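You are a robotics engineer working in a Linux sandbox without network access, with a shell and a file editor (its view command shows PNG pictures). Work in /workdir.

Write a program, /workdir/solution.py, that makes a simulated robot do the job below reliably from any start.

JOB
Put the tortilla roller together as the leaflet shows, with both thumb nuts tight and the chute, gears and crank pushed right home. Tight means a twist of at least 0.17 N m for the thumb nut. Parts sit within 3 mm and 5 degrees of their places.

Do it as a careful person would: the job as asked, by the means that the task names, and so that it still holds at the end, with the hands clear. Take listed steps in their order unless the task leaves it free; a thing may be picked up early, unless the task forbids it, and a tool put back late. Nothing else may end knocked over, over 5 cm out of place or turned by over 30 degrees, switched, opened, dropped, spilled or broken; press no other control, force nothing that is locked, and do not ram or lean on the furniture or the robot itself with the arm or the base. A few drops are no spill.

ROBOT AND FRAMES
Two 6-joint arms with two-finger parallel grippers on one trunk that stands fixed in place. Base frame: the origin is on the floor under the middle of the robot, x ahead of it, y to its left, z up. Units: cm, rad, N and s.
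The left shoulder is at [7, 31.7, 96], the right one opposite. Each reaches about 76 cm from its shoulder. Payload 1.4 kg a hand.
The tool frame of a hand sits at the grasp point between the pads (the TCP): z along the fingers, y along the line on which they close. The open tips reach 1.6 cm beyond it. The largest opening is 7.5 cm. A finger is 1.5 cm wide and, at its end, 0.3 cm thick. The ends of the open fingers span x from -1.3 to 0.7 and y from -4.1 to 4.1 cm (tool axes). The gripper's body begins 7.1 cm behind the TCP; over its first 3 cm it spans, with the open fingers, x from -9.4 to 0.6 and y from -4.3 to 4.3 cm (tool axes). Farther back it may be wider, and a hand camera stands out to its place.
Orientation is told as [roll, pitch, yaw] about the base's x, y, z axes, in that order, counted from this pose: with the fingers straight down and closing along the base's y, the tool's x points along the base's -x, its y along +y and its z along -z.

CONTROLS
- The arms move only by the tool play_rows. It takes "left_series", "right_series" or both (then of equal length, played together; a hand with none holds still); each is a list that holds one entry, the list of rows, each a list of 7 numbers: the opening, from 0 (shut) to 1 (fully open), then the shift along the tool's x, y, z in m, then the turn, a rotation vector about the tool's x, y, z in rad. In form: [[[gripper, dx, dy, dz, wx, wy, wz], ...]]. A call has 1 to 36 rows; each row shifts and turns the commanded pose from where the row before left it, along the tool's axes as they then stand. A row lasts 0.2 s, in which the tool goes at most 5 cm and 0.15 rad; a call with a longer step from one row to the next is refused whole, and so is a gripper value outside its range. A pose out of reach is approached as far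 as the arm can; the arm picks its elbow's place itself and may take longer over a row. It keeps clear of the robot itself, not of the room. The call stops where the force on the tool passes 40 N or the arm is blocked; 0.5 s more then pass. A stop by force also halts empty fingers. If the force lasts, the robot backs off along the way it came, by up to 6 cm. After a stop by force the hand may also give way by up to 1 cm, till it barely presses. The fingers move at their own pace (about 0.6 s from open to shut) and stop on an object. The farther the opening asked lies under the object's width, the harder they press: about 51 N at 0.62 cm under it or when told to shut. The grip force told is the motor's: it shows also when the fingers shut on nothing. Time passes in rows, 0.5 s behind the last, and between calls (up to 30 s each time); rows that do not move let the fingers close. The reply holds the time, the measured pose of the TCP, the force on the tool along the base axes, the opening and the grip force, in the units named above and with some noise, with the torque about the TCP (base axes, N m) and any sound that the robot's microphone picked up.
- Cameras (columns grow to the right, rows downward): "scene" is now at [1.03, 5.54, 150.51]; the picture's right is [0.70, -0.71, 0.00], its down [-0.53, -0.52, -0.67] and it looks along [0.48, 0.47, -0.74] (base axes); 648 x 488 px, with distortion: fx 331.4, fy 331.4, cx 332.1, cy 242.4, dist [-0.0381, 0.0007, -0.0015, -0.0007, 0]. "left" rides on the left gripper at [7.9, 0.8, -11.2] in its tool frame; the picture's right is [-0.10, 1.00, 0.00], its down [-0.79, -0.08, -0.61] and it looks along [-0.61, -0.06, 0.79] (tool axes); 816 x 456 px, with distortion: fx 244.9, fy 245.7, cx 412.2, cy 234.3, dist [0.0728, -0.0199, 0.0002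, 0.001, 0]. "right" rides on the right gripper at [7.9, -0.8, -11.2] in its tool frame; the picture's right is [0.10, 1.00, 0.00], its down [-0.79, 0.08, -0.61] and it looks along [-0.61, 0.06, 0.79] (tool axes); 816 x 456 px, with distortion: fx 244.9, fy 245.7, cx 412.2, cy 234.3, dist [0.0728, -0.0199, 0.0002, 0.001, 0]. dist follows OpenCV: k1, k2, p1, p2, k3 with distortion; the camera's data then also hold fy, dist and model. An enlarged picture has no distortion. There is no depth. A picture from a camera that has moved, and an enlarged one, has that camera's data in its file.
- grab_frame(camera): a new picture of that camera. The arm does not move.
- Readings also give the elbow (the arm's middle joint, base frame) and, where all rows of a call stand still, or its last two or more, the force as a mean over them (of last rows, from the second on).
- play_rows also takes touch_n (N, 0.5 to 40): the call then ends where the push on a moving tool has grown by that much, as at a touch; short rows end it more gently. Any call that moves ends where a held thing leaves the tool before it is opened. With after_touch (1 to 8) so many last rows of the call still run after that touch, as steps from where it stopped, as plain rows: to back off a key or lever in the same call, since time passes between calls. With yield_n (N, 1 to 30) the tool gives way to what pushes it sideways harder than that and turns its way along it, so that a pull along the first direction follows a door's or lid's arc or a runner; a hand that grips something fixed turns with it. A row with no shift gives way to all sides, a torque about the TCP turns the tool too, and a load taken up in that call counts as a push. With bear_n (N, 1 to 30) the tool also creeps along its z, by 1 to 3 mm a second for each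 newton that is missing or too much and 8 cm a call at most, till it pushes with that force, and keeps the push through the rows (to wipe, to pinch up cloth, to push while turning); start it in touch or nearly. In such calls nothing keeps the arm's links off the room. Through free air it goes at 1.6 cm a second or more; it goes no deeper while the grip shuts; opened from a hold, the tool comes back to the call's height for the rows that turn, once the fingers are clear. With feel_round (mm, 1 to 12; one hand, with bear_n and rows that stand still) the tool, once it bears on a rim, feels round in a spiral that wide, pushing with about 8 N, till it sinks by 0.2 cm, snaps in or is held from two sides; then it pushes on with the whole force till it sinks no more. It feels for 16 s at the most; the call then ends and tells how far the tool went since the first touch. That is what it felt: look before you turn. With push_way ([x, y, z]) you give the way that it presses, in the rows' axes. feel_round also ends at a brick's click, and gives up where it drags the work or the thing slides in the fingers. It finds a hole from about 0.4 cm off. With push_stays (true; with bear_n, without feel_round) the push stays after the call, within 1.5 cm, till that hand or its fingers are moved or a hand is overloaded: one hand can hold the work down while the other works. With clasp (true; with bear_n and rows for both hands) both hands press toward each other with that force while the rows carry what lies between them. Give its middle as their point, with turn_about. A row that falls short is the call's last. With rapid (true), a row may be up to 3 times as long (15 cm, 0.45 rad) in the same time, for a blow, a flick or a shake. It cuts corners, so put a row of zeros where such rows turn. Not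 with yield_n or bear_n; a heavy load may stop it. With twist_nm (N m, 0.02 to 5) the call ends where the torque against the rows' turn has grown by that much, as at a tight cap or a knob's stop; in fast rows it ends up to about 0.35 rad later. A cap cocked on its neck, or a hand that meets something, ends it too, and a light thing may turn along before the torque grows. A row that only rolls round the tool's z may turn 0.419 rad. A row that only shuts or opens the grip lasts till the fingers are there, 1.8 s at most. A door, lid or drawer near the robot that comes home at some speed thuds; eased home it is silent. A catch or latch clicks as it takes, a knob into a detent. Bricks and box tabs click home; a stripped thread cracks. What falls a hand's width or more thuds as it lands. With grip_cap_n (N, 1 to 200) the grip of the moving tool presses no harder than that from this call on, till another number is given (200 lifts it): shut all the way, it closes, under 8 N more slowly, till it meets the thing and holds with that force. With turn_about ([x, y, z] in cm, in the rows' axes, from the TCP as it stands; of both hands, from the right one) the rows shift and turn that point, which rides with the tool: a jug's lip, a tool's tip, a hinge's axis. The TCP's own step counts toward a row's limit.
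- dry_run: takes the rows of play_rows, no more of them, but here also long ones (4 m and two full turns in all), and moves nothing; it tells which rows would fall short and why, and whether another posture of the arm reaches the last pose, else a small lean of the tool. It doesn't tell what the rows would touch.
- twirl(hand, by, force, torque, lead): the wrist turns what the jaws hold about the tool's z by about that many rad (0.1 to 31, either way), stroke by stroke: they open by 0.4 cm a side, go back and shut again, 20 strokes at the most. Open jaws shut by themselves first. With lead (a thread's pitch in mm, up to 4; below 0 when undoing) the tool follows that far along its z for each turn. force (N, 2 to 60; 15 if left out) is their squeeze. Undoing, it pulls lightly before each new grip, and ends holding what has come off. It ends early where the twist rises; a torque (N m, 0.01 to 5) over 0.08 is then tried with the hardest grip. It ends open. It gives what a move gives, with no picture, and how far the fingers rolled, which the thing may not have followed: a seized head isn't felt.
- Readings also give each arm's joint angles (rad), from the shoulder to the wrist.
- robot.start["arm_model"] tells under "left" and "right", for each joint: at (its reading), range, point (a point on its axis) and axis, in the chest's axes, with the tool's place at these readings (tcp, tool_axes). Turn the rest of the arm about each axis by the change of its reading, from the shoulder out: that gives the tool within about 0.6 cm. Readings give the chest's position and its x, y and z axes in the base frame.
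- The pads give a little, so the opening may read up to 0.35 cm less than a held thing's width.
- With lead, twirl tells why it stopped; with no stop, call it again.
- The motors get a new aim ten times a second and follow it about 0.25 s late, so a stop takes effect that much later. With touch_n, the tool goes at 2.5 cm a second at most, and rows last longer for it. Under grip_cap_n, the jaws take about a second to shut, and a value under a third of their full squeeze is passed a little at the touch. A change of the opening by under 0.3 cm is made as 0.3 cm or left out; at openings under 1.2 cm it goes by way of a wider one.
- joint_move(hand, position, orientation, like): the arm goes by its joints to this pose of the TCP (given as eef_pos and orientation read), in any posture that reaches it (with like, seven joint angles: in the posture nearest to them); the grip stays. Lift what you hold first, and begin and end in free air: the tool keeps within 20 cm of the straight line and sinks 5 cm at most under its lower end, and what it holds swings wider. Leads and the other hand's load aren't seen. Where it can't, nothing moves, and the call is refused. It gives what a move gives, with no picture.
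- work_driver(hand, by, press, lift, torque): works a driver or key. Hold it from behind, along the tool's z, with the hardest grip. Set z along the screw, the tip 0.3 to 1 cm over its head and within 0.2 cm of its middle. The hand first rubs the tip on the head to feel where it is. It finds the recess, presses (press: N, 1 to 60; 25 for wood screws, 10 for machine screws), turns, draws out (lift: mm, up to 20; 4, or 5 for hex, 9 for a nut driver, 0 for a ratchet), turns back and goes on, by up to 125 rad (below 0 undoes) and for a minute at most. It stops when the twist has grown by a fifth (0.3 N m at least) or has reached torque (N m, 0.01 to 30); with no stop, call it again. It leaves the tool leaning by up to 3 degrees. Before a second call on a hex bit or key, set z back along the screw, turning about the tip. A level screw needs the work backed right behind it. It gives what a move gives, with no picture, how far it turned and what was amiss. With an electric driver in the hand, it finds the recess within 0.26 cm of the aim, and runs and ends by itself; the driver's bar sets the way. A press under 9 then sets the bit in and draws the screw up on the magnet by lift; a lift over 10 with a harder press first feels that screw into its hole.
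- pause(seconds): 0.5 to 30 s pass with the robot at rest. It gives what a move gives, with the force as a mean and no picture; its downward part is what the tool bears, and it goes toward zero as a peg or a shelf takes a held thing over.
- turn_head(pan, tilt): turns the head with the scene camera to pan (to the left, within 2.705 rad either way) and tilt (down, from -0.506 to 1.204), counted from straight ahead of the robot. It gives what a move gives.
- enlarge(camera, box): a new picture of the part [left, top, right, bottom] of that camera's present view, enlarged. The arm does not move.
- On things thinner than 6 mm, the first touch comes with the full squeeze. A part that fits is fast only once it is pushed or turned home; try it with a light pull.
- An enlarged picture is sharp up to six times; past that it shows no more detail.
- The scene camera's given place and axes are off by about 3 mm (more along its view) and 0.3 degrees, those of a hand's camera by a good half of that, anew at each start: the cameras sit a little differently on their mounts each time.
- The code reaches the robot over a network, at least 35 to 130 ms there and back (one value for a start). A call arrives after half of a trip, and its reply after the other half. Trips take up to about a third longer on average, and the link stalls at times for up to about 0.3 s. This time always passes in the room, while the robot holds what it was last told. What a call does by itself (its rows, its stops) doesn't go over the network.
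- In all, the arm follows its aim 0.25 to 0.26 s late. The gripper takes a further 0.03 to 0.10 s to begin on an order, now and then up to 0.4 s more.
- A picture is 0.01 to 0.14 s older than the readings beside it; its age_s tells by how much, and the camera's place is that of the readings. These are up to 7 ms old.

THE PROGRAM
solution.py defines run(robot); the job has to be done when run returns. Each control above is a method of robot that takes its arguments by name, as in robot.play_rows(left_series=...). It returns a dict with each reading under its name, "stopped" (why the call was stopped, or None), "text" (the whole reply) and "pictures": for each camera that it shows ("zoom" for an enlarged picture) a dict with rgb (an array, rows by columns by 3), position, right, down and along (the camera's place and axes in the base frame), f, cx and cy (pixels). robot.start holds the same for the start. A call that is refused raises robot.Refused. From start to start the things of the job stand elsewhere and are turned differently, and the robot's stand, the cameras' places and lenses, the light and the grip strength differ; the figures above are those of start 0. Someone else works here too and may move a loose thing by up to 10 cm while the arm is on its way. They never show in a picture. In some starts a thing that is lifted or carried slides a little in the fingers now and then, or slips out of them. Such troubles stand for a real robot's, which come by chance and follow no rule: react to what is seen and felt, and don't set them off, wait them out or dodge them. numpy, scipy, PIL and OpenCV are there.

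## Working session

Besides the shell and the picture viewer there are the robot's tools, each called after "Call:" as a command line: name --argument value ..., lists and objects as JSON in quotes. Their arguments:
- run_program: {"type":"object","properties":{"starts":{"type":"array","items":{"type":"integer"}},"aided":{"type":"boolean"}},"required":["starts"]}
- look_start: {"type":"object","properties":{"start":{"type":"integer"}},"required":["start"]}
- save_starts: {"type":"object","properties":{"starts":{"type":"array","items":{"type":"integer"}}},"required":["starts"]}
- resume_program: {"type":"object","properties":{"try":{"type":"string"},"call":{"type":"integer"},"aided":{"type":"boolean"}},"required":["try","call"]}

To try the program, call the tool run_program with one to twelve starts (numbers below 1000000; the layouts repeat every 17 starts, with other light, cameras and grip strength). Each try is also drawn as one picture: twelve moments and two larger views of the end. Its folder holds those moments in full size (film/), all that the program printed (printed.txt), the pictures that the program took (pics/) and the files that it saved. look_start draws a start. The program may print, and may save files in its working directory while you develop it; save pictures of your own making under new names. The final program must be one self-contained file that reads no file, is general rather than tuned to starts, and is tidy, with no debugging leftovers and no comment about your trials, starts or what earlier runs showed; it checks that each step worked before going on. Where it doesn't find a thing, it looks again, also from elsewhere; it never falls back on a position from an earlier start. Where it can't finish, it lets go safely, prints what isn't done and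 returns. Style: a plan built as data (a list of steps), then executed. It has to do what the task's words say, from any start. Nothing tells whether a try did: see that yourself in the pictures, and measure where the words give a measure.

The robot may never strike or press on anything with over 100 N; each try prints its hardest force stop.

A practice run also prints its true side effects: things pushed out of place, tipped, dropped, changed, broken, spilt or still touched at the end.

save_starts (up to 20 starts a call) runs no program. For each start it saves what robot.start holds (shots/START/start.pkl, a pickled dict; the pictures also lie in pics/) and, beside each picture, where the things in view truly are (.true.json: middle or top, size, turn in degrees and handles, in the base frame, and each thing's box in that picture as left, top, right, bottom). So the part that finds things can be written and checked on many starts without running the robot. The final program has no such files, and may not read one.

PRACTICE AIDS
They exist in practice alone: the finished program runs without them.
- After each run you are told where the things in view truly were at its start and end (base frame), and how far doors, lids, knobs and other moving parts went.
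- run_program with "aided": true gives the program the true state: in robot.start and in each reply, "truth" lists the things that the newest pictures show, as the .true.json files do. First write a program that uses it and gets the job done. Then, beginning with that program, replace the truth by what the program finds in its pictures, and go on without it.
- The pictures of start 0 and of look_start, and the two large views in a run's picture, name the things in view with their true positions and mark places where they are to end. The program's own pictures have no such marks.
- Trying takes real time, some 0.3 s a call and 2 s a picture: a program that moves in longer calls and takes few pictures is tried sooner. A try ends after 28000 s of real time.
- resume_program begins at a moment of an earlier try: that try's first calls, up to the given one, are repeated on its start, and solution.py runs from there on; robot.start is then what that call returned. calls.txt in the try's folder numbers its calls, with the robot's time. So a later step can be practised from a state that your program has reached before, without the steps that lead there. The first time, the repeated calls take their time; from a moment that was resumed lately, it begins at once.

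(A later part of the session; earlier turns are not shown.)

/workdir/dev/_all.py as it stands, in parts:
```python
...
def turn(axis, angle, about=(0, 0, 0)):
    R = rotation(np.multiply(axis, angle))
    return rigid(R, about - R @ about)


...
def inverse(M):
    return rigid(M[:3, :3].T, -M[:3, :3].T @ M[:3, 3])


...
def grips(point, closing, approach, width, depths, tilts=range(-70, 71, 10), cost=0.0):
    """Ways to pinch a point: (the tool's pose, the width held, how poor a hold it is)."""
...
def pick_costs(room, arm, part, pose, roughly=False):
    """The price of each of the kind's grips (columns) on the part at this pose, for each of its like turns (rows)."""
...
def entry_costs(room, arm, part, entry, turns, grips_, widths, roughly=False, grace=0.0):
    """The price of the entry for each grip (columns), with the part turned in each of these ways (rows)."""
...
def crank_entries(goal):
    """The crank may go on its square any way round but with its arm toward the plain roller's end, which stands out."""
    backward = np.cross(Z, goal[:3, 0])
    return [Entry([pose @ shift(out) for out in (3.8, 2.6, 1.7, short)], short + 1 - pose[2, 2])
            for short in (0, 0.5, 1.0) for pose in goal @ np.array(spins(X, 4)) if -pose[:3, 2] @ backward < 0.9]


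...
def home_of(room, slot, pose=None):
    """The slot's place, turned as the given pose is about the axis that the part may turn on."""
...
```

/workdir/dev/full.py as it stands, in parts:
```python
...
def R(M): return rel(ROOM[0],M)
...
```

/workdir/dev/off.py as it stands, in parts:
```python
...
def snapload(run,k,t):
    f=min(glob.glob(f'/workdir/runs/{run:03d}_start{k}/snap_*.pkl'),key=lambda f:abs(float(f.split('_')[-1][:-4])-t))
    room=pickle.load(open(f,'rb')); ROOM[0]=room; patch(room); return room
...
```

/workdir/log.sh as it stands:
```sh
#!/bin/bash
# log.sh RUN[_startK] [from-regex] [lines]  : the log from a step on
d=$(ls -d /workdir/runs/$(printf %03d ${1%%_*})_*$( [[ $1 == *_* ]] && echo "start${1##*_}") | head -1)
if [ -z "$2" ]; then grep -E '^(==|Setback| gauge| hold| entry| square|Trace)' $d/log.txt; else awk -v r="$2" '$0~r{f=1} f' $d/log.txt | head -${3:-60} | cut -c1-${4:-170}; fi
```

```bash
cd /workdir; cat src/c_models.py
```

```text
# ---------------------------------------------------------------- the machine and its parts
# The machine's axes: origin on the table between the studs, x to the crank's side, y to the back, z up.

TABLE, BOARD_TOP = 74.0, 0.8
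BASE_TOP, AXLE_HEIGHT, WALL_TOP, STUD_TOP = 1.2, 9.5, 11.2, 13.4
WALL_X, STUD_X, AXLE_Y, ROD_Y, ROD_Z = 7.7, 7.8, 2.1, 5.42, 10.0
LEFT_END, RIGHT_END = 10.6, 11.0
TOOTH, RIDGE, FINGER_END = 2 * np.pi / 28, 2 * np.pi / 18, 1.55


def mirrored(half):
    half = np.array(half, float)
    return np.vstack([half, half[::-1] * [-1, 1]])


def spins(axis, count):
    return [turn(axis, 2 * np.pi * k / count) for k in range(count)]


def frame_shape():
    wall = mirrored([(7.2, BASE_TOP), (6.41, 10.8), (6.0, WALL_TOP), (AXLE_Y + 0.79, WALL_TOP), (AXLE_Y + 0.645, 10.82),
                     *circle(0.645, 9, (AXLE_Y, 9.51), 0, -np.pi), (AXLE_Y - 0.645, 10.82), (AXLE_Y - 0.79, WALL_TOP)])
    window = np.vstack([circle(1.61, 9, (k * 2.17, 4.58), -k * np.pi / 2, np.pi) for k in (1, -1)])
    bends = [(8.21, 9.22), (-8.21, 9.22), (-8.21, -9.22), (8.21, -9.22)]
    rings = [level(np.vstack([circle(radius, 4, centre, k * np.pi / 2, np.pi / 2) for k, centre in enumerate(bends)]), z)
             for radius, z in ((0.19, 0.06), (0.27, 0.25), (0.27, 0.93), (0.19, 1.12), (0.02, BASE_TOP))]
    solids = [loft(rings, crease=180), block((-6.9, 6.2, BASE_TOP), (6.9, 6.78, 2.35))]
    for k in (-1, 1):
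        solids += [prism(wall, k * WALL_X - 0.8, k * WALL_X + 0.8, [window], at=ALONG_X),
                   lathe([(0.39, -6.9), (0.39, 6.9)], 16, (k * ROD_Y, ROD_Z), at=ALONG_X, paint='any'),
                   lathe([(0.27, WALL_TOP), (0.27, 13.25), (0.17, STUD_TOP)], 16, (k * STUD_X, 0), crease=180, paint='any')]
        solids += [lathe([(0.54, BASE_TOP), (0.38, 1.4)], 16, (k * 6.0, y), crease=180) for y in (-8.4, 8.4)]
    return Shape(*solids, paint='green')


def frame_solids():
    solids = [box((-8.5, -9.5, 0), (8.5, 9.5, BASE_TOP)), box((-6.9, 6.2, 0), (6.9, 6.8, 2.4))]
    for k in (-1, 1):
        x = k * WALL_X
        solids += [box((x - 0.8, -7.19, 0), (x + 0.8, 7.19, 5)), box((x - 0.8, -6.9, 5), (x + 0.8, 6.9, 8.9)),
                   box((x - 0.8, -6.55, 8.9), (x + 0.8, 6.55, WALL_TOP)),
                   rod(0.4, -6.9, 6.9, (k * ROD_Y, ROD_Z), ALONG_X), rod(0.3, WALL_TOP, STUD_TOP, (k * STUD_X, 0))]
    return solids


def grips(point, closing, approach, width, depths, tilts=range(-70, 71, 10), cost=0.0):
    """Ways to pinch a point: (the tool's pose, the width held, how poor a hold it is)."""
    found = []
    for depth in depths:
        for tilt in tilts:
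            z = rotation(np.multiply(closing, tilt * DEG)) @ approach
            for y in (np.array(closing, float), np.negative(closing)):
                pose = rigid(np.array([np.cross(y, z), y, z]).T, point) @ shift(0.35 * depth - 0.06, 0, depth - FINGER_END)
                found.append((pose, width, cost + 0.5 * (max(depths) - depth)))
    return found


def all_round(ways, turns):
    return [(M @ pose, width, cost) for M in turns for pose, width, cost in ways]


class Kind:
    """A kind of part: its looks, its bulk, how it can be held and can lie, and which turns leave it the same."""

    def __init__(self, name, colour, shape, solids, ways, rests, alike=(np.eye(4),), axle=None):
        self.name, self.colour, self.shape, self.solids, self.alike, self.axle = name, colour, shape, solids, np.array(alike), axle
        self.skin = skin(solids)
        self.core = np.array([moved(M, share * half * (np.arange(3) == half.argmax())) for M, half, _ in solids for share in (-0.6, 0, 0.6)])
        self.middle, self.size = (shape.low + shape.high) / 2, (shape.high - shape.low).max()
        self.grips, self.widths, self.costs = (np.array([way[k] for way in ways]) for k in range(3))
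        self.rests = [self.grounded(M) for M in rests]

    def grounded(self, M):
        """The pose with this turn in which the part just touches the ground, over the origin."""
        return shift(*-moved(M, self.middle)[:2], -moved(M, self.skin)[:, 2].min()) @ M


FULL_TURN = range(0, 360, 10)
UPRIGHT = np.eye(4)


def chute():
    wall = np.array([(-7.25, 0), (7.25, 0), (7.25, 5.8), (5.25, 5.8), (-7.25, 1.8)])
    slide = np.array([(-7.25, 0), (7.25, 5.0), (7.25, 5.3), (-7.25, 0.3)])
    shape = Shape(prism(wall, 6.4, 6.7, at=ALONG_X), prism(wall, -6.7, -6.4, at=ALONG_X),
                  prism(slide, -6.4, 6.4, at=ALONG_X, paint='pale'), paint='green')
    slope = shift(0, -7.25, 0) @ turn(X, np.arctan2(5, 14.5))
    solids, ways = [box((-6.4, 0.1, 0), (6.4, 15.3, 0.28), slope)], []
    for x in (-6.55, 6.55):
        solids += [box((x - 0.15, 0.55, 0), (x + 0.15, 13.7, 1.6), slope), box((x - 0.15, -7.25, 0), (x + 0.15, 0, 1.8)),
                   box((x - 0.15, -1, 0), (x + 0.15, 7.25, 3.8)), box((x - 0.15, 5.25, 3.8), (x + 0.15, 7.25, 5.8))]
        for y in (-4, -2.5, -1):
            ways += grips((x, y, 3.55 + 0.33 * y), X, -Z, 0.3, (0.55, 0.3), cost=-0.1 * y)
    return Kind('chute', 'any', shape, solids, ways, [UPRIGHT])


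def square_end(end):
    """The chamfered square at the left end of a roller."""
    rings = [level(rectangle(-half, half, -half, half), x) for half, x in ((0.295, -end), (0.425, 0.14 - end), (0.425, -8.6))]
    return [loft(rings, at=ALONG_X), lathe([(0.6, -8.6), (0.6, -6.7)], 24, at=ALONG_X)]


def roller(name, right_end, square_right):
    solids = [lathe([(1.87, -6.7), (2.0, -6.57), (2.0, 6.57), (1.87, 6.7)], 48, at=ALONG_X), *square_end(LEFT_END)]
    if square_right:
        solids += [(moved(turn(Z, np.pi), solid[0]), *solid[1:]) for solid in square_end(right_end)]
    else:
        solids.append(lathe([(0.6, 6.7), (0.6, right_end)], 24, at=ALONG_X))
    bulk = [rod(2.0, -6.7, 6.7, at=ALONG_X), rod(0.55, -LEFT_END, right_end, at=ALONG_X)]
    ways = grips((0, 0, 0), Y, -Z, 4.0, (1.0, 0.6), range(-50, 51, 10))
    ways += [way for x in (-7.9, 7.9) for way in grips((x, 0, 0), Y, -Z, 1.2, (0.9,), range(-40, 41, 10), 10)]
    return Kind(name, 'pale', Shape(*solids), bulk, ways, [UPRIGHT], spins(X, 36), X)


def bar():
    pegs = [((-0.8, y - 0.6, 0), (0.8, y + 0.6, 1)) for y in (-AXLE_Y, AXLE_Y)]
    shape = Shape(prism(rectangle(-0.9, 0.9, -4, 4), 1, 2, [circle(0.34, 20)]),
                  *[block(*peg, paint='brass') for peg in pegs], paint='green')
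    solids = [box((-0.9, -4, 1), (0.9, 4, 2))] + [box(*peg) for peg in pegs]
    ways = grips((0, 0, 1.55), X, -Z, 1.8, (0.5, 0.3), FULL_TURN) + grips((0, 1.5, 1.55), X, -Z, 1.8, (0.5, 0.3, 0.1), FULL_TURN, 0.2)
    ways += grips((0, 3, 1.55), X, -Z, 1.8, (0.5,), FULL_TURN, 2) + grips((0, 0, 1.5), Z, X, 1.0, (0.2,), range(-30, 31, 10), 2)
    return Kind('bar', 'green', shape, solids, ways, [UPRIGHT, turn(Y, np.pi / 2), turn(Y, np.pi)], spins(Z, 2))


def nut():
    knurl = prism(circle(np.tile([1.228, 1.189], 18), 36), 0.48, 1.6, [circle(0.322, 16)], crease=60)
    shape = Shape(knurl, lathe([(0.83, 0), (0.83, 0.48)], paint='brass'))
    ways = grips((0, 0, 1.05), Y, -Z, 2.3, (0.6, 0.4), range(-175, 180, 5))
    return Kind('nut', 'any', shape, [rod(1.15, 0, 1.6)], ways, [UPRIGHT, turn(X, np.pi), turn(X, np.pi / 2)], spins(Z, 18), Z)


def gear():
    angles = (np.arange(28)[:, None] + 0.14 + np.array([-0.37, -0.14, 0.14, 0.37])).ravel() * TOOTH
    teeth = np.stack([np.cos(angles), np.sin(angles)], 1) * np.tile([1.95, 2.24, 2.24, 1.95], 28)[:, None]
    shape = Shape(prism(teeth, -0.8, 0.8, [rectangle(-0.475, 0.475, -0.475, 0.475)], at=ALONG_X), paint='brass')
    ways = grips((0, 0, 1.3), X, -Z, 1.6, (0.7, 0.45), (0,)) + grips((0, 0, 0), Y, -Z, 4.0, (0.6,), range(0, 91, 10), 0.6)
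    ways += grips((0.45, 0, 0), Y, -Z, 4.0, (0.6, 0.3), range(-30, 91, 10), 0.8)
    alike = [M @ flip for M in spins(X, 4) for flip in spins(Z, 2)]
    return Kind('gear', 'gold', shape, [rod(2.0, -0.8, 0.8, at=ALONG_X)], all_round(ways, spins(X, 48)[:12]),
                [UPRIGHT, turn(Y, np.pi / 2)], alike, X)


def crank():
    end = (0, -6.6)
    shape = Shape(prism(circle(1.09), 0, 2.2, [rectangle(-0.455, 0.455, -0.455, 0.455)], at=ALONG_X),
                  block((0.2, -0.69, -5.75), (1.2, 0.69, -0.85)), lathe([(1.07, 0.2), (1.07, 1.2)], 32, end, at=ALONG_X),
                  lathe([(0.9, 1.2), (1.09, 1.8), (1.09, 6.0), (0.78, 6.6)], 32, end, at=ALONG_X, paint='brass'), paint='green')
    solids = [rod(1.1, 0, 2.2, at=ALONG_X), box((0.2, -0.7, -6.6), (1.2, 0.7, 0)), rod(1.1, 0.2, 6.6, end, ALONG_X)]
    ways = grips((0.7, 0, -2.4), X, Y, 1.0, (0.8,), FULL_TURN) + grips((0.7, 0, -3.4), X, Y, 1.0, (0.8,), FULL_TURN, 0.2)
    ways += grips((2.0, 0, 0), Z, Y, 2.15, (0.6,), FULL_TURN, 1) + grips((3.2, *end), Z, Y, 2.15, (0.7,), FULL_TURN, 3)
    return Kind('crank', 'green', shape, solids, ways, [turn(X, np.pi / 2), turn(X, -np.pi / 2), turn(Y, -np.pi / 2)])


def hopper():
    plate = mirrored([(4.3, 2.5), (4.3, 0), (4.92, 0), (4.92, 1.2), (5.88, 1.2), (5.88, 0), (6.4, 0), (6.4, 3), (3.04, 3), (5.35, 7.8)])
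    wall = np.array([(2.48, 2.5), (2.8, 2.5), (5.35, 7.8), (5.03, 7.8)])
    lean = shift(0, 2.64, 2.5) @ turn(X, -np.arctan2(2.55, 5.3))
    shape = Shape(*[solid for M in spins(Z, 2) for solid in (prism(plate, 6.1, 6.4, at=M @ ALONG_X), prism(wall, -6.1, 6.1, at=M @ ALONG_X))])
    half = [box((-6.4, -0.15, 0), (6.4, 0.15, 5.9), lean), box((6.1, -4, 2.5), (6.4, 4, 5.5)), box((6.1, -5, 5.5), (6.4, 5, 7.8)),
            box((6.1, -6.4, 0), (6.4, -4.3, 3)), box((6.1, 4.3, 0), (6.4, 6.4, 3))]
    ways = all_round(grips((0, 0, 4.9), Y, -Z, 0.3, (1.0,), range(-60, 61, 10)), [lean])
    ways += [way for y in (-2, 0, 2) for way in grips((6.25, y, 6.8), X, -Z, 0.3, (1.0,), cost=0.3 + 0.2 * abs(y))]
    return Kind('hopper', 'pale', shape, [solid for M in spins(Z, 2) for solid in placed(half, M)], ways, [UPRIGHT], spins(Z, 2))


def board():
    blocks = [((-11.5, -10.2, 0), (11.5, 10.2, BOARD_TOP))]
    blocks += [((-6.5, k * y - 0.25, BOARD_TOP), (6.5, k * y + 0.25, 1.4)) for y in (1.9, 5.27, 9.07) for k in (-1, 1)]
    shape = Shape(*[block(*one) for one in blocks], paint='brass')
    return Kind('board', 'brass', shape, [box(*one) for one in blocks], [], [UPRIGHT], spins(Z, 2))


def leaflet():
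    sheet, lean = ((-20.4, 0, 0.1), (20.4, 0.3, 31)), turn(X, -20 * DEG)
    return Kind('leaflet', 'any', Shape(block(*sheet, at=lean)), [box((-21, -0.3, 0), (21, 1, 32), lean), box((-21, 0, 0), (21, 14, 3))], [], [UPRIGHT])


GEAR_BLANK = Shape(lathe([(2.17, -0.8), (2.17, 0.8)], at=ALONG_X))
STUB = Shape(lathe([(0.6, -8.6), (0.6, -8.5)], 24, at=ALONG_X), square_end(LEFT_END)[0])
BOARD, LEAFLET = board(), leaflet()
FRAME, FRAME_SOLIDS = frame_shape(), frame_solids()
CHUTE, BAR, NUT, GEAR, CRANK, HOPPER = chute(), bar(), nut(), gear(), crank(), hopper()
PLAIN, FORMING = ROLLERS = roller('plain roller', 10.0, False), roller('forming roller', RIGHT_END, True)


# ---------------------------------------------------------------- the hand, in the tool's axes

FINGER = np.array([(-6.5, -7.6, 0.45, 2.5), (-5.0, -6.3, 0.39, 2.1), (-1.1, -3.05, 0.11, 0.67), (FINGER_END, -0.5, 0.0, 0.27)])
FINGER_EDGE = 0.6


def hand_shape(opening, with_body=True):
    """FINGER's rows give, from base to tip: z, the x of the sloping edge, the set-back of the pad and the thickness."""
    fingers = [loft([level(rectangle(x, FINGER_EDGE, *sorted(k * (opening / 2 + back + np.array([0, thick])))), z)
                     for z, x, back, thick in FINGER[0 if with_body else 1:]]) for k in (-1, 1)]
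    return Shape(*fingers, *[block((-9.4, -6.5, -9.5), (0.7, 6.5, -6.5))] * with_body)


def hand_balls():
    """Balls that fill the shut hand: x, y, z, radius, and the way each goes as the hand opens."""
    balls = []
    for z in (1.42, 0.95, 0.35, -0.35, -1.1, -2.0, -3.0, -4.2, -5.5, -6.7):
        x, back, thick = (np.interp(z, FINGER[:, 0], FINGER[:, k]) for k in (1, 2, 3))
        radius = thick / 2
        across = np.linspace(x + radius, FINGER_EDGE - radius, int((FINGER_EDGE - x) / (0.45 + 1.2 * radius)) + 1)
        balls += [(u, k * (back + radius), z, radius, k) for u in across for k in (-1, 1)]
    balls += [(x, y, -8.3, 1.6, 0) for x in (-8.2, -5.7, -3.1, -0.6) for y in (-3.2, -1.1, 1.1, 3.2)]
    balls += [(-4.44, 0, -12, 3.5, 0), (-4.44, 0, -15, 3.5, 0), (-8.2, 0, -10.5, 2.3, 0), (8.5, 0, -12.2, 2.8, 0)]
    return np.array(balls + [(x, 0, -12.6, 1.6, 0) for x in (0, 2, 4, 6)])


HAND = hand_balls()
```

```bash
cd /workdir/dev; cat off.py; cat near.py; cat x19.py; cat > x20.py <<'E'
from off import *
import sys
room=snapload(49,20,812)
part=[p for p in room.parts if p.kind is CRANK][0]
print(R(part.pose))
for sq in range(-45,46,10):
    goal=home_of(room,RIGHT_SQUARE)@turn(X,sq*DEG)
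    es=crank_entries(goal)
    out=[]
    for arm in room.hands:
        picks=pick_costs(room,arm,part,part.pose)[0]
        for e in es:
            c=entry_costs(room,arm,part,e,CRANK.alike,CRANK.grips,CRANK.widths)[0]
            t=c+picks
            k=t.argmin()
            if np.isfinite(t[k]):
                P=inverse(room.frame)@e.poses[-1]; T=P@CRANK.grips[k]
                out.append((t[k],f'{arm.name[0]} arm{(-P[1:3,2]).round(1)} short{P[0,3]-8.62:.1f} g{k//72} z{T[:3,2].round(1)} c{t[k]:.1f}'))
    print(sq,*[o[1] for o in sorted(out)[:4]],sep=' | ')
E
python x20.py
```

```text
from full import *
def snapload(run,k,t):
    f=min(glob.glob(f'/workdir/runs/{run:03d}_start{k}/snap_*.pkl'),key=lambda f:abs(float(f.split('_')[-1][:-4])-t))
    room=pickle.load(open(f,'rb')); ROOM[0]=room; patch(room); return room
def closest(room,arm,angles,opening,without=(),n=4,load=None):
    c,r=arm.balls(angles,opening); out=[]
    if load is not None: c=moved(links(arm.side,angles)[-1],load); r=np.zeros(len(c))
    groups={'robot':ROBOT_SOLIDS,'worktop':placed(WORKTOP,room.frame),'frame':placed(FRAME_SOLIDS,room.frame),**{f'{p.kind.name}{i}':p.solids for i,p in enumerate(room.parts) if p.pose is not None and p not in without},**{o.name:o.solids() for o in room.arms if o is not arm}}
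    for g,s in groups.items():
        d=Obstacles(s).distance(c,9.)-r; k=d.argmin(); out.append((round(d[k],2),g,k,(HAND[k,:4].round(1).tolist() if k<len(HAND) and load is None else ''),moved(inverse(room.frame),c[k]).round(1).tolist()))
    for o in sorted(out)[:n]: print('   ',o)
from run import *
def closest(room,arm,angles,opening,without=(),n=4,load=None):
    c,r=arm.balls(angles,opening); out=[]
    if load is not None: c=moved(links(arm.side,angles)[-1],load); r=np.zeros(len(c))
    groups={'robot':ROBOT_SOLIDS,'worktop':placed(WORKTOP,room.frame),'frame':placed(FRAME_SOLIDS,room.frame),**{f'{p.kind.name}{i}':p.solids for i,p in enumerate(room.parts) if p.pose is not None and p not in without},**{o.name:o.solids() for o in room.arms if o is not arm}}
    for g,s in groups.items():
        d=Obstacles(s).distance(c,9.)-r; k=d.argmin(); out.append((round(float(d[k]),2),g,int(k),(HAND[k,:4].round(1).tolist() if k<len(HAND) and load is None else ''),moved(inverse(room.frame),c[k]).round(1).tolist()))
    for o in sorted(out)[:n]: print('   ',o)
from mock import *
import mock
lib.PLAN[:]=[s for s in lib.PLAN if s.slot is RIGHT_SQUARE or s.action is calibrate_arms]
_m=mock.make
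def mk(k,seed):
    room=_m(k,seed)
    for s in (BASE,REAR,FRONT,LEFT_WALL,RIGHT_WALL,LEFT_STUD,RIGHT_STUD,REAR_SQUARE,FRONT_SQUARE):
        p=next(p for p in room.parts if p.kind is s.kind and p.slot is None); p.slot=s.name; p.pose=home_of(room,s)
    return room
mock.make=mk
_e=Planner.entry
def e(self,carry,rest_first=False):
    r=_e(self,carry,rest_first); T=inverse(self.room.frame)@carry.tool_for(r.poses[-1]); Q=inverse(self.room.frame)@r.poses[-1]
    OUT.append(f'arm={-Q[1:3,2].round(1)} z={T[:3,2].round(1)} y={T[:3,1].round(1)} g={inverse(carry.held)[:3,3].round(1)}'); return r
Planner.entry=e
for k in map(int,sys.argv[1:]): mock.simulate(k,0)
[ 31.52 -17.1    1.1 ] [89.5 11.5 11.5]
-45 | r arm[0.7 0.7] short-0.0 g2 z[-0.   0.7 -0.7] c5.4 | r arm[0.7 0.7] short0.5 g2 z[-0.   0.7 -0.7] c5.9 | r arm[0.7 0.7] short1.0 g2 z[-0.   0.7 -0.7] c6.3
-35 | r arm[0.6 0.8] short-0.0 g2 z[-0.   0.8 -0.6] c5.4 | r arm[0.6 0.8] short0.5 g2 z[-0.   0.8 -0.6] c5.9 | r arm[0.6 0.8] short1.0 g2 z[-0.   0.8 -0.6] c6.4
-25 | r arm[0.4 0.9] short-0.0 g2 z[-0.   0.9 -0.4] c5.4 | r arm[0.4 0.9] short1.0 g1 z[-0.   1.  -0.3] c5.6 | r arm[0.4 0.9] short0.5 g2 z[-0.   0.9 -0.4] c5.9
-15 | r arm[0.3 1. ] short1.0 g1 z[-0.   1.  -0.3] c5.1 | r arm[0.3 1. ] short-0.0 g2 z[-0.   1.  -0.3] c5.9 | r arm[0.3 1. ] short0.5 g2 z[-0.   1.  -0.3] c6.4
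-5 | r arm[0.1 1. ] short1.0 g1 z[ 0.   1.  -0.1] c6.2 | r arm[0.1 1. ] short-0.0 g3 z[ 0.5  0.9 -0.1] c6.9 | r arm[0.1 1. ] short0.5 g3 z[ 0.5  0.9 -0.1] c7.4
5
15
25
35 | r arm[0.8 0.6] short-0.0 g2 z[-0.   0.6 -0.8] c5.3 | r arm[0.8 0.6] short0.5 g2 z[-0.   0.6 -0.8] c5.8 | r arm[0.8 0.6] short1.0 g2 z[-0.   0.6 -0.8] c6.2
45 | r arm[0.7 0.7] short-0.0 g2 z[-0.   0.7 -0.7] c5.4 | r arm[0.7 0.7] short0.5 g2 z[-0.   0.7 -0.7] c5.9 | r arm[0.7 0.7] short1.0 g2 z[-0.   0.7 -0.7] c6.3
```

```bash
cd /workdir; ./log.sh 49_22 'put a gear on the plain' 200 150 | grep -v 'fit#\|NOTE' | head -90
```

```text
== put a gear on the plain roller (call 750, t=1202, real 1837)
 square -15.9
 hold gear left cost=2.5 w=4.0 p=[-26.5 -12.6   3.7] z=[-0.34  0.7  -0.63] y=[-0.93 -0.32  0.15]
 hold gear left cost=2.6 w=4.0 p=[-26.6 -12.5   3.6] z=[-0.34  0.7  -0.63] y=[-0.94 -0.32  0.15]
  grip 3.98
   call762 left {} p=[42.31, 34.78, 78.27] f=[1.3, -0.5, -1.8] tq=[-0.01, 0.03, -0.01] o=0.0 g=44.3 stopped in row 5 (left hand): the held thing left 
  let go [-27.42 -10.72   3.27] [ -6.    7.1 -70.9]
Setback at "put a gear on the plain roller": the gear is not held well.
== put a gear on the plain roller AFTER SETBACK (call 765, t=1232, real 1865)
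 square -15.8
 hold gear left cost=2.6 w=4.0 p=[-31.1  -9.8   4.2] z=[ 0.08  0.22 -0.97] y=[-0.39 -0.89 -0.23]
 hold gear left cost=2.8 w=4.0 p=[-31.   -9.9   4.1] z=[ 0.09  0.21 -0.97] y=[-0.38 -0.9  -0.22]
  grip 3.98
 entry final=True cost=0.0 p=[-9.8  2.  10.6] z=[ 0.    0.06 -1.  ] y=[ 0.   -1.   -0.06]
  at [-12.89   2.44   9.65] [  -0.4 -109.3  142.9] True
  at [-12.96   2.13   9.33] [  -0.1  108.4 -143.6] True
  at [-11.9    2.05   9.63] [  -0.1  108.3 -143.5] True
  at [-10.92   2.17   9.61] [   0.4 -108.6  143.3] True
   call800 left {'touch_n': 9} p=[56.59, 19.13, 84.37] f=[-3.1, -0.3, -1.6] tq=[-0.03, -0.01, -0.04] o=3.98 g=58.4 stopped in row 3 (left hand): the f
  led [-10.84   2.16   9.56] [   0.3 -108.4  143.6] f=[-3.1 -0.3 -1.6]
  at [-10.67   2.16   9.61] [   0.1 -108.3  143.5] True
   call803 left {'touch_n': 9} p=[56.58, 19.0, 84.28] f=[-3.3, -0.2, -1.7] tq=[0.0, 0.0, -0.01] o=3.98 g=58.1 stopped in row 3 (left hand): the force 
  led [-10.6    2.03   9.48] [   0.1 -108.5  143.1] f=[-3.3 -0.2 -1.7]
  at [-10.65   2.2    9.58] [   0.  -109.1  142.8] True
   call806 left {'touch_n': 9} p=[56.51, 17.98, 84.16] f=[3.1, 0.7, 10.7] tq=[0.02, -0.08, -0.05] o=3.98 g=58.1 stopped in row 8 (left hand): the forc
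  led [-9.66  1.81  9.28] [   0.5 -103.3  146.7] f=[ 3.1  0.7 10.7]
  at [-9.73  2.11  9.38] [   0.6 -104.4  146.2] True
  let go [-9.73  2.11  9.38] [   0.6 -104.4  146.2]
 gauge rear square 0.34
== push the rear gear home (call 811, t=1300, real 1955)
 gauge rear square 0.07
== put a gear on the forming roller (call 820, t=1317, real 1971)
 square 6.3
Setback at "put a gear on the forming roller": the gear is not where it was.
== put a gear on the forming roller AFTER SETBACK (call 825, t=1325, real 1991)
 square 6.4
Setback at "put a gear on the forming roller": the gear is not where it was.
== put a gear on the forming roller AFTER SETBACK (call 840, t=1364, real 2047)
```

```bash
cd /workdir/dev; cat > x21.py <<'E'
from off import *
import sys
room=snapload(49,20,812)
part=[p for p in room.parts if p.kind is CRANK][0]
arm=room.hands[1]; print(arm.name)
picks=pick_costs(room,arm,part,part.pose)[0]
for k in np.flatnonzero(np.isfinite(picks)):
    G=CRANK.grips[k]; print(k//72,k%72,G[:3,2].round(2),G[:3,0].round(2),picks[k].round(1))
for sq in (10,20):
  goal=home_of(room,RIGHT_SQUARE)@turn(X,sq*DEG)
  for arm in room.hands:
    for e in crank_entries(goal):
        c=entry_costs(room,arm,part,e,CRANK.alike,CRANK.grips,CRANK.widths)[0]
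        P=inverse(room.frame)@e.poses[-1]
        if np.isfinite(c).any(): print(sq,arm.name,(-P[1:3,2]).round(1),(P[0,3]-8.62).round(1),[(int(k//72),int(k%72)) for k in np.flatnonzero(np.isfinite(c))])
E
python x21.py
```

```text
right
0 35 [ 0.   -0.98  0.17] [0.   0.17 0.98] 0.9
0 37 [ 0. -1.  0.] [0. 0. 1.] 0.8
0 39 [ 0.   -0.98 -0.17] [ 0.   -0.17  0.98] 1.0
0 41 [ 0.   -0.94 -0.34] [ 0.   -0.34  0.94] 1.3
1 37 [ 0. -1.  0.] [0. 0. 1.] 1.0
1 39 [ 0.   -0.98 -0.17] [ 0.   -0.17  0.98] 1.2
1 41 [ 0.   -0.94 -0.34] [ 0.   -0.34  0.94] 1.5
2 37 [-0. -1.  0.] [-1.  0.  0.] 2.6
3 33 [-0.34 -0.94  0.  ] [-0.94  0.34  0.  ] 3.8
3 34 [-0.17 -0.98  0.  ] [ 0.98 -0.17  0.  ] 4.5
3 35 [-0.17 -0.98  0.  ] [-0.98  0.17  0.  ] 3.7
3 36 [-0. -1.  0.] [ 1. -0.  0.] 4.2
3 37 [-0. -1.  0.] [-1.  0.  0.] 3.7
3 39 [ 0.17 -0.98  0.  ] [-0.98 -0.17  0.  ] 3.8
3 41 [ 0.34 -0.94  0.  ] [-0.94 -0.34  0.  ] 3.9
3 43 [ 0.5  -0.87  0.  ] [-0.87 -0.5   0.  ] 4.1
3 45 [ 0.64 -0.77  0.  ] [-0.77 -0.64  0.  ] 4.3
10 left [-1.  -0.2] -0.0 [(3, 64)]
10 left [-1.  -0.2] 0.5 [(3, 64)]
10 left [-0.2  1. ] 1.0 [(0, 29), (0, 31), (0, 33), (1, 29), (1, 31), (1, 33), (1, 35)]
10 left [-1.  -0.2] 1.0 [(1, 9), (1, 11), (1, 13), (1, 15), (3, 62), (3, 64)]
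10 right [-1.  -0.2] -0.0 [(2, 0), (2, 2), (2, 4), (2, 6), (2, 7), (2, 8), (2, 9), (2, 10), (2, 11), (2, 12), (2, 13), (2, 14), (2, 15), (2, 16), (2, 17), (2, 70), (3, 0), (3, 1), (3, 2), (3, 3), (3, 4), (3, 5), (3, 6), (3, 7), (3, 8), (3, 9), (3, 10), (3, 11), (3, 12), (3, 13), (3, 14), (3, 15), (3, 70)]
10 right [-1.  -0.2] 0.5 [(2, 0), (2, 2), (2, 4), (2, 6), (2, 7), (2, 8), (2, 9), (2, 10), (2, 11), (2, 12), (2, 13), (2, 14), (2, 15), (2, 16), (2, 17), (2, 70), (3, 0), (3, 1), (3, 2), (3, 3), (3, 4), (3, 5), (3, 6), (3, 7), (3, 8), (3, 9), (3, 10), (3, 11), (3, 12), (3, 13), (3, 14), (3, 15), (3, 70)]
10 right [-0.2  1. ] 1.0 [(0, 21), (0, 23), (0, 25), (0, 27), (0, 29), (0, 31), (0, 33), (1, 19), (1, 21), (1, 23), (1, 25), (1, 27), (1, 29), (1, 31), (1, 33)]
10 right [-1.  -0.2] 1.0 [(1, 9), (1, 11), (1, 13), (1, 15), (2, 0), (2, 2), (2, 4), (2, 5), (2, 6), (2, 7), (2, 8), (2, 9), (2, 10), (2, 11), (2, 12), (2, 13), (2, 14), (2, 15), (2, 16), (2, 17), (2, 70), (3, 0), (3, 1), (3, 2), (3, 3), (3, 4), (3, 5), (3, 6), (3, 7), (3, 8), (3, 9), (3, 10), (3, 11), (3, 12), (3, 13), (3, 14), (3, 15), (3, 70)]
20 left [-0.9 -0.3] -0.0 [(3, 66)]
20 left [-0.9 -0.3] 0.5 [(3, 64), (3, 66)]
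20 left [-0.3  0.9] 1.0 [(0, 27), (0, 29), (0, 31), (1, 27), (1, 29), (1, 31), (1, 33)]
20 left [-0.9 -0.3] 1.0 [(1, 11), (3, 64), (3, 66)]
20 right [-0.9 -0.3] -0.0 [(2, 0), (2, 2), (2, 4), (2, 6), (2, 7), (2, 8), (2, 9), (2, 10), (2, 11), (2, 12), (2, 13), (2, 14), (2, 15), (2, 16), (2, 17), (2, 70), (3, 0), (3, 1), (3, 2), (3, 3), (3, 4), (3, 5), (3, 6), (3, 7), (3, 8), (3, 9), (3, 10), (3, 11), (3, 12), (3, 13), (3, 14), (3, 15)]
20 right [-0.9 -0.3] 0.5 [(2, 0), (2, 2), (2, 4), (2, 5), (2, 6), (2, 7), (2, 8), (2, 9), (2, 10), (2, 11), (2, 12), (2, 13), (2, 14), (2, 15), (2, 16), (2, 17), (2, 70), (3, 0), (3, 1), (3, 2), (3, 3), (3, 4), (3, 5), (3, 6), (3, 7), (3, 8), (3, 9), (3, 10), (3, 11), (3, 12), (3, 13), (3, 14), (3, 15), (3, 70)]
20 right [-0.3  0.9] 1.0 [(0, 19), (0, 21), (0, 23), (0, 25), (0, 27), (0, 29), (0, 31), (1, 17), (1, 19), (1, 21), (1, 23), (1, 25), (1, 27), (1, 29), (1, 31)]
20 right [-0.9 -0.3] 1.0 [(1, 11), (2, 0), (2, 2), (2, 3), (2, 4), (2, 5), (2, 6), (2, 7), (2, 8), (2, 9), (2, 10), (2, 11), (2, 12), (2, 13), (2, 14), (2, 15), (2, 16), (2, 17), (2, 70), (3, 0), (3, 1), (3, 2), (3, 3), (3, 4), (3, 5), (3, 6), (3, 7), (3, 8), (3, 9), (3, 10), (3, 11), (3, 12), (3, 13), (3, 14), (3, 15), (3, 70)]
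```

```bash
cd /workdir; ./log.sh 49_22 | cut -c1-130 | head -90; ls runs/049_start22/fits | wc -l;  ./log.sh 49_22 'put a gear on the forming' 200 170 | head -70
```

```text
== find the frame (call 0, t=0, real 0)
== find the parts (call 5, t=9, real 10)
== learn where the hands truly are (call 13, t=42, real 165)
== clear the way for the chute (call 38, t=78, real 213)
 hold bar left cost=23.0 w=1.8 p=[ -7.  -13.1   2.5] z=[-0.01  0.35 -0.94] y=[-1.   -0.02  0.  ]
 hold bar left cost=23.3 w=1.8 p=[ -7.  -13.3   2.6] z=[-0.01  0.38 -0.93] y=[-1.   -0.02  0.  ]
 entry final=False cost=0.7 p=[ 11.8 -13.3   2.5] z=[ 0.17  0.3  -0.94] y=[-0.87  0.5   0.  ]
 hold chute right cost=1.5 w=0.3 p=[23.5 -4.5  3.4] z=[ 0.03  0.49 -0.87] y=[-1.    0.07 -0.  ]
== set the chute on the base (call 54, t=110, real 260)
 hold chute right cost=1.5 w=0.3 p=[23.5 -4.5  3.4] z=[ 0.03  0.49 -0.87] y=[-1.    0.07 -0.  ]
 hold chute right cost=1.6 w=0.3 p=[23.5 -4.4  3.3] z=[ 0.03  0.5  -0.87] y=[-1.    0.07  0.  ]
 entry final=True cost=0.0 p=[  6.5 -11.1   4.6] z=[-0.    0.5  -0.87] y=[-1.  0.  0.]
 gauge base 5.21
== push the chute home (call 83, t=153, real 318)
 gauge base 0.03
== lay the plain roller in the rear slots (call 92, t=175, real 340)
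 hold plain roller left cost=20.6 w=1.2 p=[-22.9  15.5   2.4] z=[ 0.58  0.73 -0.36] y=[-0.23 -0.28 -0.93]
 hold plain roller left cost=29.0 w=5.1 p=[-16.5  10.6   2.2] z=[-0.04  0.47 -0.88] y=[-0.87 -0.44 -0.2 ]
 hold plain roller left cost=16.1 w=5.3 p=[-16.7  10.8   1.7] z=[-0.16  0.48 -0.86] y=[-0.94 -0.35 -0.02]
 hold plain roller left cost=31.0 w=1.2 p=[-23.   15.3   2.3] z=[ 0.28  0.68 -0.68] y=[-0.44 -0.54 -0.72]
 hold plain roller left cost=20.5 w=1.2 p=[-23.2  15.3   2.1] z=[ 0.55  0.73 -0.41] y=[-0.27 -0.31 -0.91]
 hold plain roller left cost=16.7 w=1.2 p=[-23.1  15.2   1.8] z=[ 0.53  0.72 -0.45] y=[-0.28 -0.35 -0.89]
 hold plain roller left cost=4.9 w=4.0 p=[-20.6  10.7   3. ] z=[ 0.11  0.28 -0.95] y=[0.38 0.88 0.3 ]
 hold plain roller left cost=5.0 w=4.0 p=[-20.9  10.4   2.5] z=[ 0.1   0.26 -0.96] y=[0.38 0.88 0.28]
 entry final=True cost=0.0 p=[ 0.4  1.7 10. ] z=[ 0.02  0.62 -0.78] y=[0.08 0.78 0.62]
Setback at "lay the plain roller in the rear slots": the plain roller has slipped.
== lay the plain roller in the rear slots AFTER SETBACK (call 143, t=297, real 590)
 entry final=False cost=0.7 p=[ -5.3 -16.6   2.7] z=[-0.01 -0.02 -1.  ] y=[-0.48  0.87 -0.02]
 hold plain roller left cost=1.5 w=4.0 p=[ -6.5 -16.2   2.9] z=[ 0.13  0.12 -0.98] y=[-0.5   0.86  0.04]
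 hold plain roller left cost=2.1 w=4.0 p=[ -6.6 -16.3   3.1] z=[ 0.1   0.15 -0.98] y=[-0.5   0.86  0.08]
 entry final=True cost=0.0 p=[-0.2  1.5 10.2] z=[ 0.17  0.63 -0.76] y=[0.   0.77 0.64]
 gauge rear 0.05
== lay the forming roller in the front slots (call 183, t=376, real 717)
 hold forming roller left cost=4.3 w=4.0 p=[-27.7  -3.7   3.8] z=[-0.01  0.08 -1.  ] y=[0.01 1.   0.08]
 hold forming roller left cost=4.5 w=4.0 p=[-27.8  -3.8   3.7] z=[-0.    0.08 -1.  ] y=[0.02 1.   0.08]
 entry final=True cost=1.8 p=[-0.1 -2.4 11.5] z=[ 0.01  0.34 -0.94] y=[0.   0.94 0.34]
 gauge front 0.15
== put a bearing bar on the left wall (call 211, t=411, real 768)
 hold bar left cost=1.8 w=1.8 p=[  4.5 -19.4   2.7] z=[ 0.34 -0.03 -0.94] y=[ 0.09  1.   -0.  ]
Setback at "put a bearing bar on the left wall": the bar is not where it was.
== put a bearing bar on the left wall AFTER SETBACK (call 214, t=417, real 783)
 hold bar left cost=1.8 w=1.8 p=[ -5.3 -17.3   2.7] z=[ 0.34 -0.03 -0.94] y=[ 0.1  1.  -0. ]
 hold bar left cost=2.1 w=1.8 p=[ -5.3 -17.3   2.7] z=[ 0.34 -0.03 -0.94] y=[ 0.1   0.99 -0.  ]
 entry final=True cost=0.0 p=[-7.8 -0.5 12.9] z=[ 0.    0.34 -0.94] y=[-1.  0. -0.]
 gauge left wall 0.06
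== put a bearing bar on the right wall (call 263, t=497, real 897)
 hold bar left cost=2.2 w=1.8 p=[ 11.6 -13.3   2.6] z=[ 0.25  0.43 -0.87] y=[-0.86  0.51  0.  ]
 hold bar left cost=2.3 w=1.8 p=[ 11.6 -13.4   2.6] z=[ 0.25  0.43 -0.86] y=[-0.86  0.51  0.  ]
 entry final=True cost=0.0 p=[ 7.8 -0.7 12.6] z=[ 0.    0.5  -0.87] y=[-1.  0. -0.]
 entry final=True cost=0.0 p=[ 7.8 -0.7 12.6] z=[ 0.    0.5  -0.87] y=[-1.  0. -0.]
 entry final=False cost=0.7 p=[  9.4 -13.4   2.4] z=[ 0.44  0.25 -0.87] y=[-0.5   0.87 -0.  ]
 hold bar left cost=2.2 w=1.8 p=[  9.4 -13.3   2.6] z=[ 0.43  0.25 -0.87] y=[-0.5   0.87  0.  ]
 hold bar left cost=2.3 w=1.8 p=[  9.2 -13.4   2. ] z=[ 0.43  0.25 -0.87] y=[-0.5   0.87 -0.  ]
 entry final=True cost=0.0 p=[ 7.8 -0.7 12.5] z=[-0.    0.5  -0.87] y=[-1. -0. -0.]
 entry final=True cost=0.0 p=[ 7.8 -0.7 12.5] z=[-0.    0.5  -0.87] y=[-1. -0. -0.]
 entry final=False cost=0.7 p=[  9.4 -13.4   2.3] z=[ 0.43  0.25 -0.87] y=[-0.5   0.86 -0.  ]
 hold bar left cost=2.2 w=1.8 p=[  9.4 -13.3   2.6] z=[ 0.43  0.25 -0.87] y=[-0.5   0.87  0.  ]
 hold bar left cost=2.3 w=1.8 p=[  9.1 -13.4   1.9] z=[ 0.42  0.24 -0.87] y=[-0.5   0.87  0.  ]
 entry final=True cost=0.0 p=[ 7.8 -0.7 12.6] z=[ 0.    0.5  -0.87] y=[-1. -0. -0.]
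 entry final=True cost=0.0 p=[ 7.8 -0.7 12.8] z=[ 0.    0.5  -0.86] y=[-1. -0. -0.]
 gauge right wall 0.09
== start a thumb nut on the left stud (call 396, t=655, real 1116)
 hold nut left cost=1.2 w=2.3 p=[-12.9  -5.5   1.9] z=[ 0.5   0.4  -0.77] y=[-0.63  0.78 -0.  ]
 hold nut left cost=2.1 w=2.3 p=[-12.9  -5.5   1.9] z=[ 0.51  0.39 -0.77] y=[-0.61  0.79 -0.  ]
 entry final=True cost=0.0 p=[-7.9 -0.8 14.8] z=[ 0.12  0.63 -0.77] y=[-0.98  0.17 -0.01]
 entry final=True cost=0.0 p=[-7.9 -0.8 14.8] z=[ 0.12  0.63 -0.77] y=[-0.98  0.17 -0.01]
 entry final=False cost=0.7 p=[ 21.4 -19.5   2. ] z=[ 0.51  0.4  -0.76] y=[-0.63  0.78 -0.02]
 hold nut left cost=1.1 w=2.3 p=[ 21.4 -19.5   1.9] z=[ 0.44  0.37 -0.82] y=[-0.64  0.77  0.  ]
 hold nut left cost=1.6 w=2.3 p=[ 21.4 -19.7   2.1] z=[ 0.43  0.39 -0.82] y=[-0.67  0.74 -0.  ]
 entry final=True cost=0.0 p=[-7.9 -0.8 14.7] z=[ 0.1   0.55 -0.83] y=[-0.98  0.18 -0.  ]
 gauge left stud 0.62
== tighten the left thumb nut (call 578, t=861, real 1478)
 gauge left stud 0.05
== start a thumb nut on the right stud (call 672, t=1028, real 1666)
 hold nut left cost=1.3 w=2.3 p=[-19.6 -18.1   1.9] z=[-0.49  0.41 -0.77] y=[-0.64 -0.77 -0.  ]
 hold nut left cost=2.2 w=2.3 p=[-19.8 -18.2   2. ] z=[-0.53  0.37 -0.76] y=[-0.58 -0.81  0.01]
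 entry final=True cost=0.0 p=[ 7.5 -0.6 14.7] z=[ 0.32  0.55 -0.77] y=[-0.87  0.5  -0.  ]
 gauge right stud 0.64
== tighten the right thumb nut (call 693, t=1060, real 1707)
 gauge right stud 0.05
== put a gear on the plain roller (call 750, t=1202, real 1837)
 square -15.9
 hold gear left cost=2.5 w=4.0 p=[-26.5 -12.6   3.7] z=[-0.34  0.7  -0.63] y=[-0.93 -0.32  0.15]
 hold gear left cost=2.6 w=4.0 p=[-26.6 -12.5   3.6] z=[-0.34  0.7  -0.63] y=[-0.94 -0.32  0.15]
Setback at "put a gear on the plain roller": the gear is not held well.
== put a gear on the plain roller AFTER SETBACK (call 765, t=1232, real 1865)
 square -15.8
 hold gear left cost=2.6 w=4.0 p=[-31.1  -9.8   4.2] z=[ 0.08  0.22 -0.97] y=[-0.39 -0.89 -0.23]
 hold gear left cost=2.8 w=4.0 p=[-31.   -9.9   4.1] z=[ 0.09  0.21 -0.97] y=[-0.38 -0.9  -0.22]
 entry final=True cost=0.0 p=[-9.8  2.  10.6] z=[ 0.    0.06 -1.  ] y=[ 0.   -1.   -0.06]
715
== put a gear on the forming roller (call 820, t=1317, real 1971)
   fit#621 frame m=0.79 w=0.77 n=494 d=[-0.08 -0.13 -0.  ] [-0.1  0.4 -0.1] 0.2s
   fit#622 other m=0.78 w=0.71 n=414 d=[-0.03  0.17  0.07] [ 0.1 -6.3  0.2] 0.1s
   fit#623 other m=0.78 w=0.71 n=414 d=[-0.03  0.17  0.07] [0.2 8.7 0.2] 0.1s
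   fit#624 other m=0.78 w=0.71 n=414 d=[-0.03  0.17  0.07] [ 0.3 23.7  0.2] 0.1s
   fit#625 other m=0.78 w=0.71 n=420 d=[-0.03  0.17  0.08] [ 0.5 38.7  0.2] 0.1s
   fit#626 other m=0.75 w=0.70 n=408 d=[-0.03  0.17  0.07] [ -0.2 -36.2   0.1] 0.1s
   fit#627 other m=0.78 w=0.71 n=414 d=[-0.03  0.16  0.07] [ -0.1 -21.3   0.1] 0.1s
 square 6.3
   fit#628 gear m=0.35 w=0.32 n=423 d=[ 0.01 -0.14 -0.13] [-0.1 -0.1 -0.5] 0.1s
   fit#629 gear m=0.35 w=0.34 n=421 d=[-0.05 -0.07 -0.05] [-0.2  0.  -5.3] 0.1s
   fit#630 gear m=0.34 w=0.29 n=441 d=[-0.   -0.2  -0.25] [-0.2 -0.3 -0.1] 0.1s
   fit#631 gear m=0.35 w=0.32 n=431 d=[-0.03 -0.08  0.  ] [ 0.1 -0.4 -2. ] 0.1s
   fit#632 gear m=0.34 w=0.31 n=430 d=[-0.   -0.1  -0.01] [ 0.2 -0.2 -6.2] 0.1s
   fit#633 gear m=0.33 w=0.28 n=425 d=[ 0.11 -0.22 -0.29] [-0.4 -0.  -0.5] 0.1s
   fit#634 gear m=0.35 w=0.31 n=427 d=[-0.   -0.13 -0.09] [-0.2 -0.1 -0.4] 0.1s
   fit#635 gear m=0.35 w=0.32 n=432 d=[ 0.05 -0.25 -0.27] [-0.2  0.2 -2.6] 0.1s
   fit#636 gear m=0.35 w=0.30 n=443 d=[-0.05 -0.11 -0.14] [-0.2 -0.2  0.4] 0.1s
   fit#637 gear m=0.35 w=0.34 n=420 d=[-0.07 -0.04 -0.  ] [-0.2 -0.  -1.1] 0.1s
   fit#638 gear m=0.34 w=0.34 n=417 d=[-0.06 -0.17 -0.15] [-0.2  0.2 -4.1] 0.1s
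   fit#639 gear m=0.35 w=0.30 n=443 d=[-0.04 -0.14 -0.15] [-0.1 -0.1 -0.5] 0.1s
   fit#640 gear m=0.36 w=0.29 n=438 d=[ 0.04 -0.27 -0.34] [ 0.2 -0.2 -1.8] 0.1s
   fit#641 gear m=0.35 w=0.29 n=427 d=[ 0.08 -0.35 -0.43] [ 0.3 -0.6 -5.8] 0.1s
   fit#642 gear m=0.34 w=0.32 n=420 d=[-0.01 -0.15 -0.17] [-0.2  0.1 -6.7] 0.1s
   fit#643 gear m=0.33 w=0.30 n=433 d=[ 0.04 -0.17 -0.14] [-0.1 -0.1 -4.3] 0.1s
   fit#644 gear m=0.37 w=0.32 n=432 d=[ 0.07 -0.31 -0.37] [ 0.3 -0.4 -3.2] 0.1s
   fit#645 gear m=0.34 w=0.31 n=434 d=[ 0.03 -0.14 -0.06] [-0.2 -0.1  0.3] 0.1s
   fit#646 gear m=0.34 w=0.32 n=419 d=[ 0.04 -0.17 -0.17] [-0.3  0.2 -0.5] 0.1s
   fit#647 gear m=0.34 w=0.29 n=437 d=[-0.04 -0.15 -0.17] [-0.1 -0.5 -7.4] 0.1s
   fit#648 gear m=0.34 w=0.32 n=422 d=[-0.05  0.02  0.16] [-0.4 -0.4 -7. ] 0.1s
   fit#649 gear m=0.34 w=0.30 n=420 d=[ 0.03 -0.11 -0.06] [-0.1 -0.2  0.7] 0.1s
   fit#650 gear m=0.36 w=0.33 n=420 d=[ 0.08 -0.23 -0.26] [-0.1  0.2 -5.3] 0.1s
   fit#651 gear m=0.34 w=0.31 n=432 d=[-0.03 -0.07  0.07] [ 0.  -0.2 -5.9] 0.1s
Setback at "put a gear on the forming roller": the gear is not where it was.
== put a gear on the forming roller AFTER SETBACK (call 825, t=1325, real 1991)
   fit#652 frame m=0.80 w=0.77 n=498 d=[-0.02 -0.02  0.04] [-0. -0. -0.] 0.2s
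   fit#653 frame m=0.79 w=0.78 n=497 d=[-0.07 -0.11 -0.  ] [-0.1  0.4 -0. ] 0.2s
   fit#654 other m=0.78 w=0.71 n=409 d=[-0.04  0.16  0.09] [ 0.1 -6.4  0.2] 0.1s
   fit#655 other m=0.78 w=0.71 n=409 d=[-0.04  0.16  0.09] [0.3 8.6 0.2] 0.1s
   fit#656 other m=0.78 w=0.71 n=409 d=[-0.04  0.16  0.09] [ 0.4 23.6  0.2] 0.1s
   fit#657 other m=0.42 w=0.35 n=411 d=[-0.01  0.1   0.06] [ -0.2 -25.8  -0.4] 0.1s
   fit#658 other m=0.74 w=0.70 n=403 d=[-0.04  0.16  0.09] [ -0.2 -36.2   0.1] 0.1s
   fit#659 other m=0.78 w=0.71 n=409 d=[-0.04  0.16  0.09] [ -0.  -21.4   0.2] 0.1s
 square 6.4
   fit#660 gear m=0.35 w=0.34 n=435 d=[ 0.05 -0.12 -0.1 ] [-0.2 -0.2 -4.8] 0.1s
   fit#661 gear m=0.34 w=0.32 n=423 d=[ 0.03 -0.11 -0.05] [-0.1 -0.2  2.6] 0.1s
   fit#662 gear m=0.34 w=0.31 n=422 d=[ 0.08 -0.17 -0.25] [ 0.1 -0.1 -4.2] 0.1s
   fit#663 gear m=0.34 w=0.31 n=422 d=[-0.28 -0.09 -0.09] [ 0.2 -0.2  2.8] 0.1s
   fit#664 gear m=0.35 w=0.34 n=427 d=[ 0.04 -0.12 -0.18] [-0.  -0.4 -2.2] 0.1s
   fit#665 gear m=0.33 w=0.29 n=427 d=[ 0.03 -0.13 -0.16] [ 0.3 -0.2 -6.4] 0.1s
   fit#666 gear m=0.35 w=0.32 n=434 d=[ 0.07 -0.18 -0.19] [-0.1 -0.3  6.4] 0.1s
   fit#667 gear m=0.33 w=0.31 n=421 d=[-0.13  0.02 -0.23] [ 0.1 -0.4 -2.4] 0.0s
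   fit#668 gear m=0.33 w=0.32 n=431 d=[ 0.03 -0.12 -0.14] [-0.2 -0.1 -1.7] 0.1s
   fit#669 gear m=0.32 w=0.31 n=428 d=[-0.02  0.    0.16] [-0.1 -0.  -4.1] 0.1s
   fit#670 gear m=0.34 w=0.29 n=417 d=[ 0.08 -0.28 -0.28] [ 0.2 -0.  -3.6] 0.0s
   fit#671 gear m=0.32 w=0.31 n=427 d=[-0.02 -0.    0.15] [-0.  -0.2  0. ] 0.0s
   fit#672 gear m=0.33 w=0.31 n=425 d=[ 0.08 -0.16 -0.15] [ 0.1 -0.1 -0.4] 0.1s
   fit#673 gear m=0.34 w=0.32 n=429 d=[ 0.05 -0.16 -0.15] [ 0.  -0.3 -6.2] 0.0s
   fit#674 gear m=0.34 w=0.31 n=435 d=[ 0.05 -0.19 -0.2 ] [ 0.  -0.1  1.3] 0.0s
   fit#675 gear m=0.34 w=0.33 n=419 d=[-0.02 -0.04  0.11] [ 0.2 -0.4 -3.2] 0.0s
   fit#676 gear m=0.34 w=0.29 n=419 d=[ 0.06 -0.25 -0.05] [ 0.  -0.4 -4.2] 0.0s
   fit#677 gear m=0.33 w=0.30 n=424 d=[-0.08 -0.05 -0.32] [ 0.  -0.2  5.5] 0.0s
   fit#678 gear m=0.30 w=0.23 n=422 d=[-0.06 -0.08 -0.18] [ 0.2 -0.1 -6.7] 0.1s
   fit#679 gear m=0.35 w=0.30 n=426 d=[-0.07 -0.03 -0.3 ] [ 0.  -0.4  1.6] 0.1s
   fit#680 gear m=0.34 w=0.28 n=428 d=[ 0.11 -0.34 -0.14] [ 0.3 -0.4 -3.8] 0.1s
   fit#681 gear m=0.34 w=0.34 n=426 d=[-0.05 -0.05 -0.02] [-0.2 -0.3 -5.7] 0.1s
   fit#682 gear m=0.34 w=0.30 n=422 d=[-0.01 -0.19 -0.19] [ 0.  -0.1 -0.9] 0.1s
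   fit#683 gear m=0.33 w=0.26 n=429 d=[-0.03 -0.06 -0.11] [ 0.  -0.3  5.5] 0.0s
Setback at "put a gear on the forming roller": the gear is not where it was.
== put a gear on the forming roller AFTER SETBACK (call 840, t=1364, real 2047)
```

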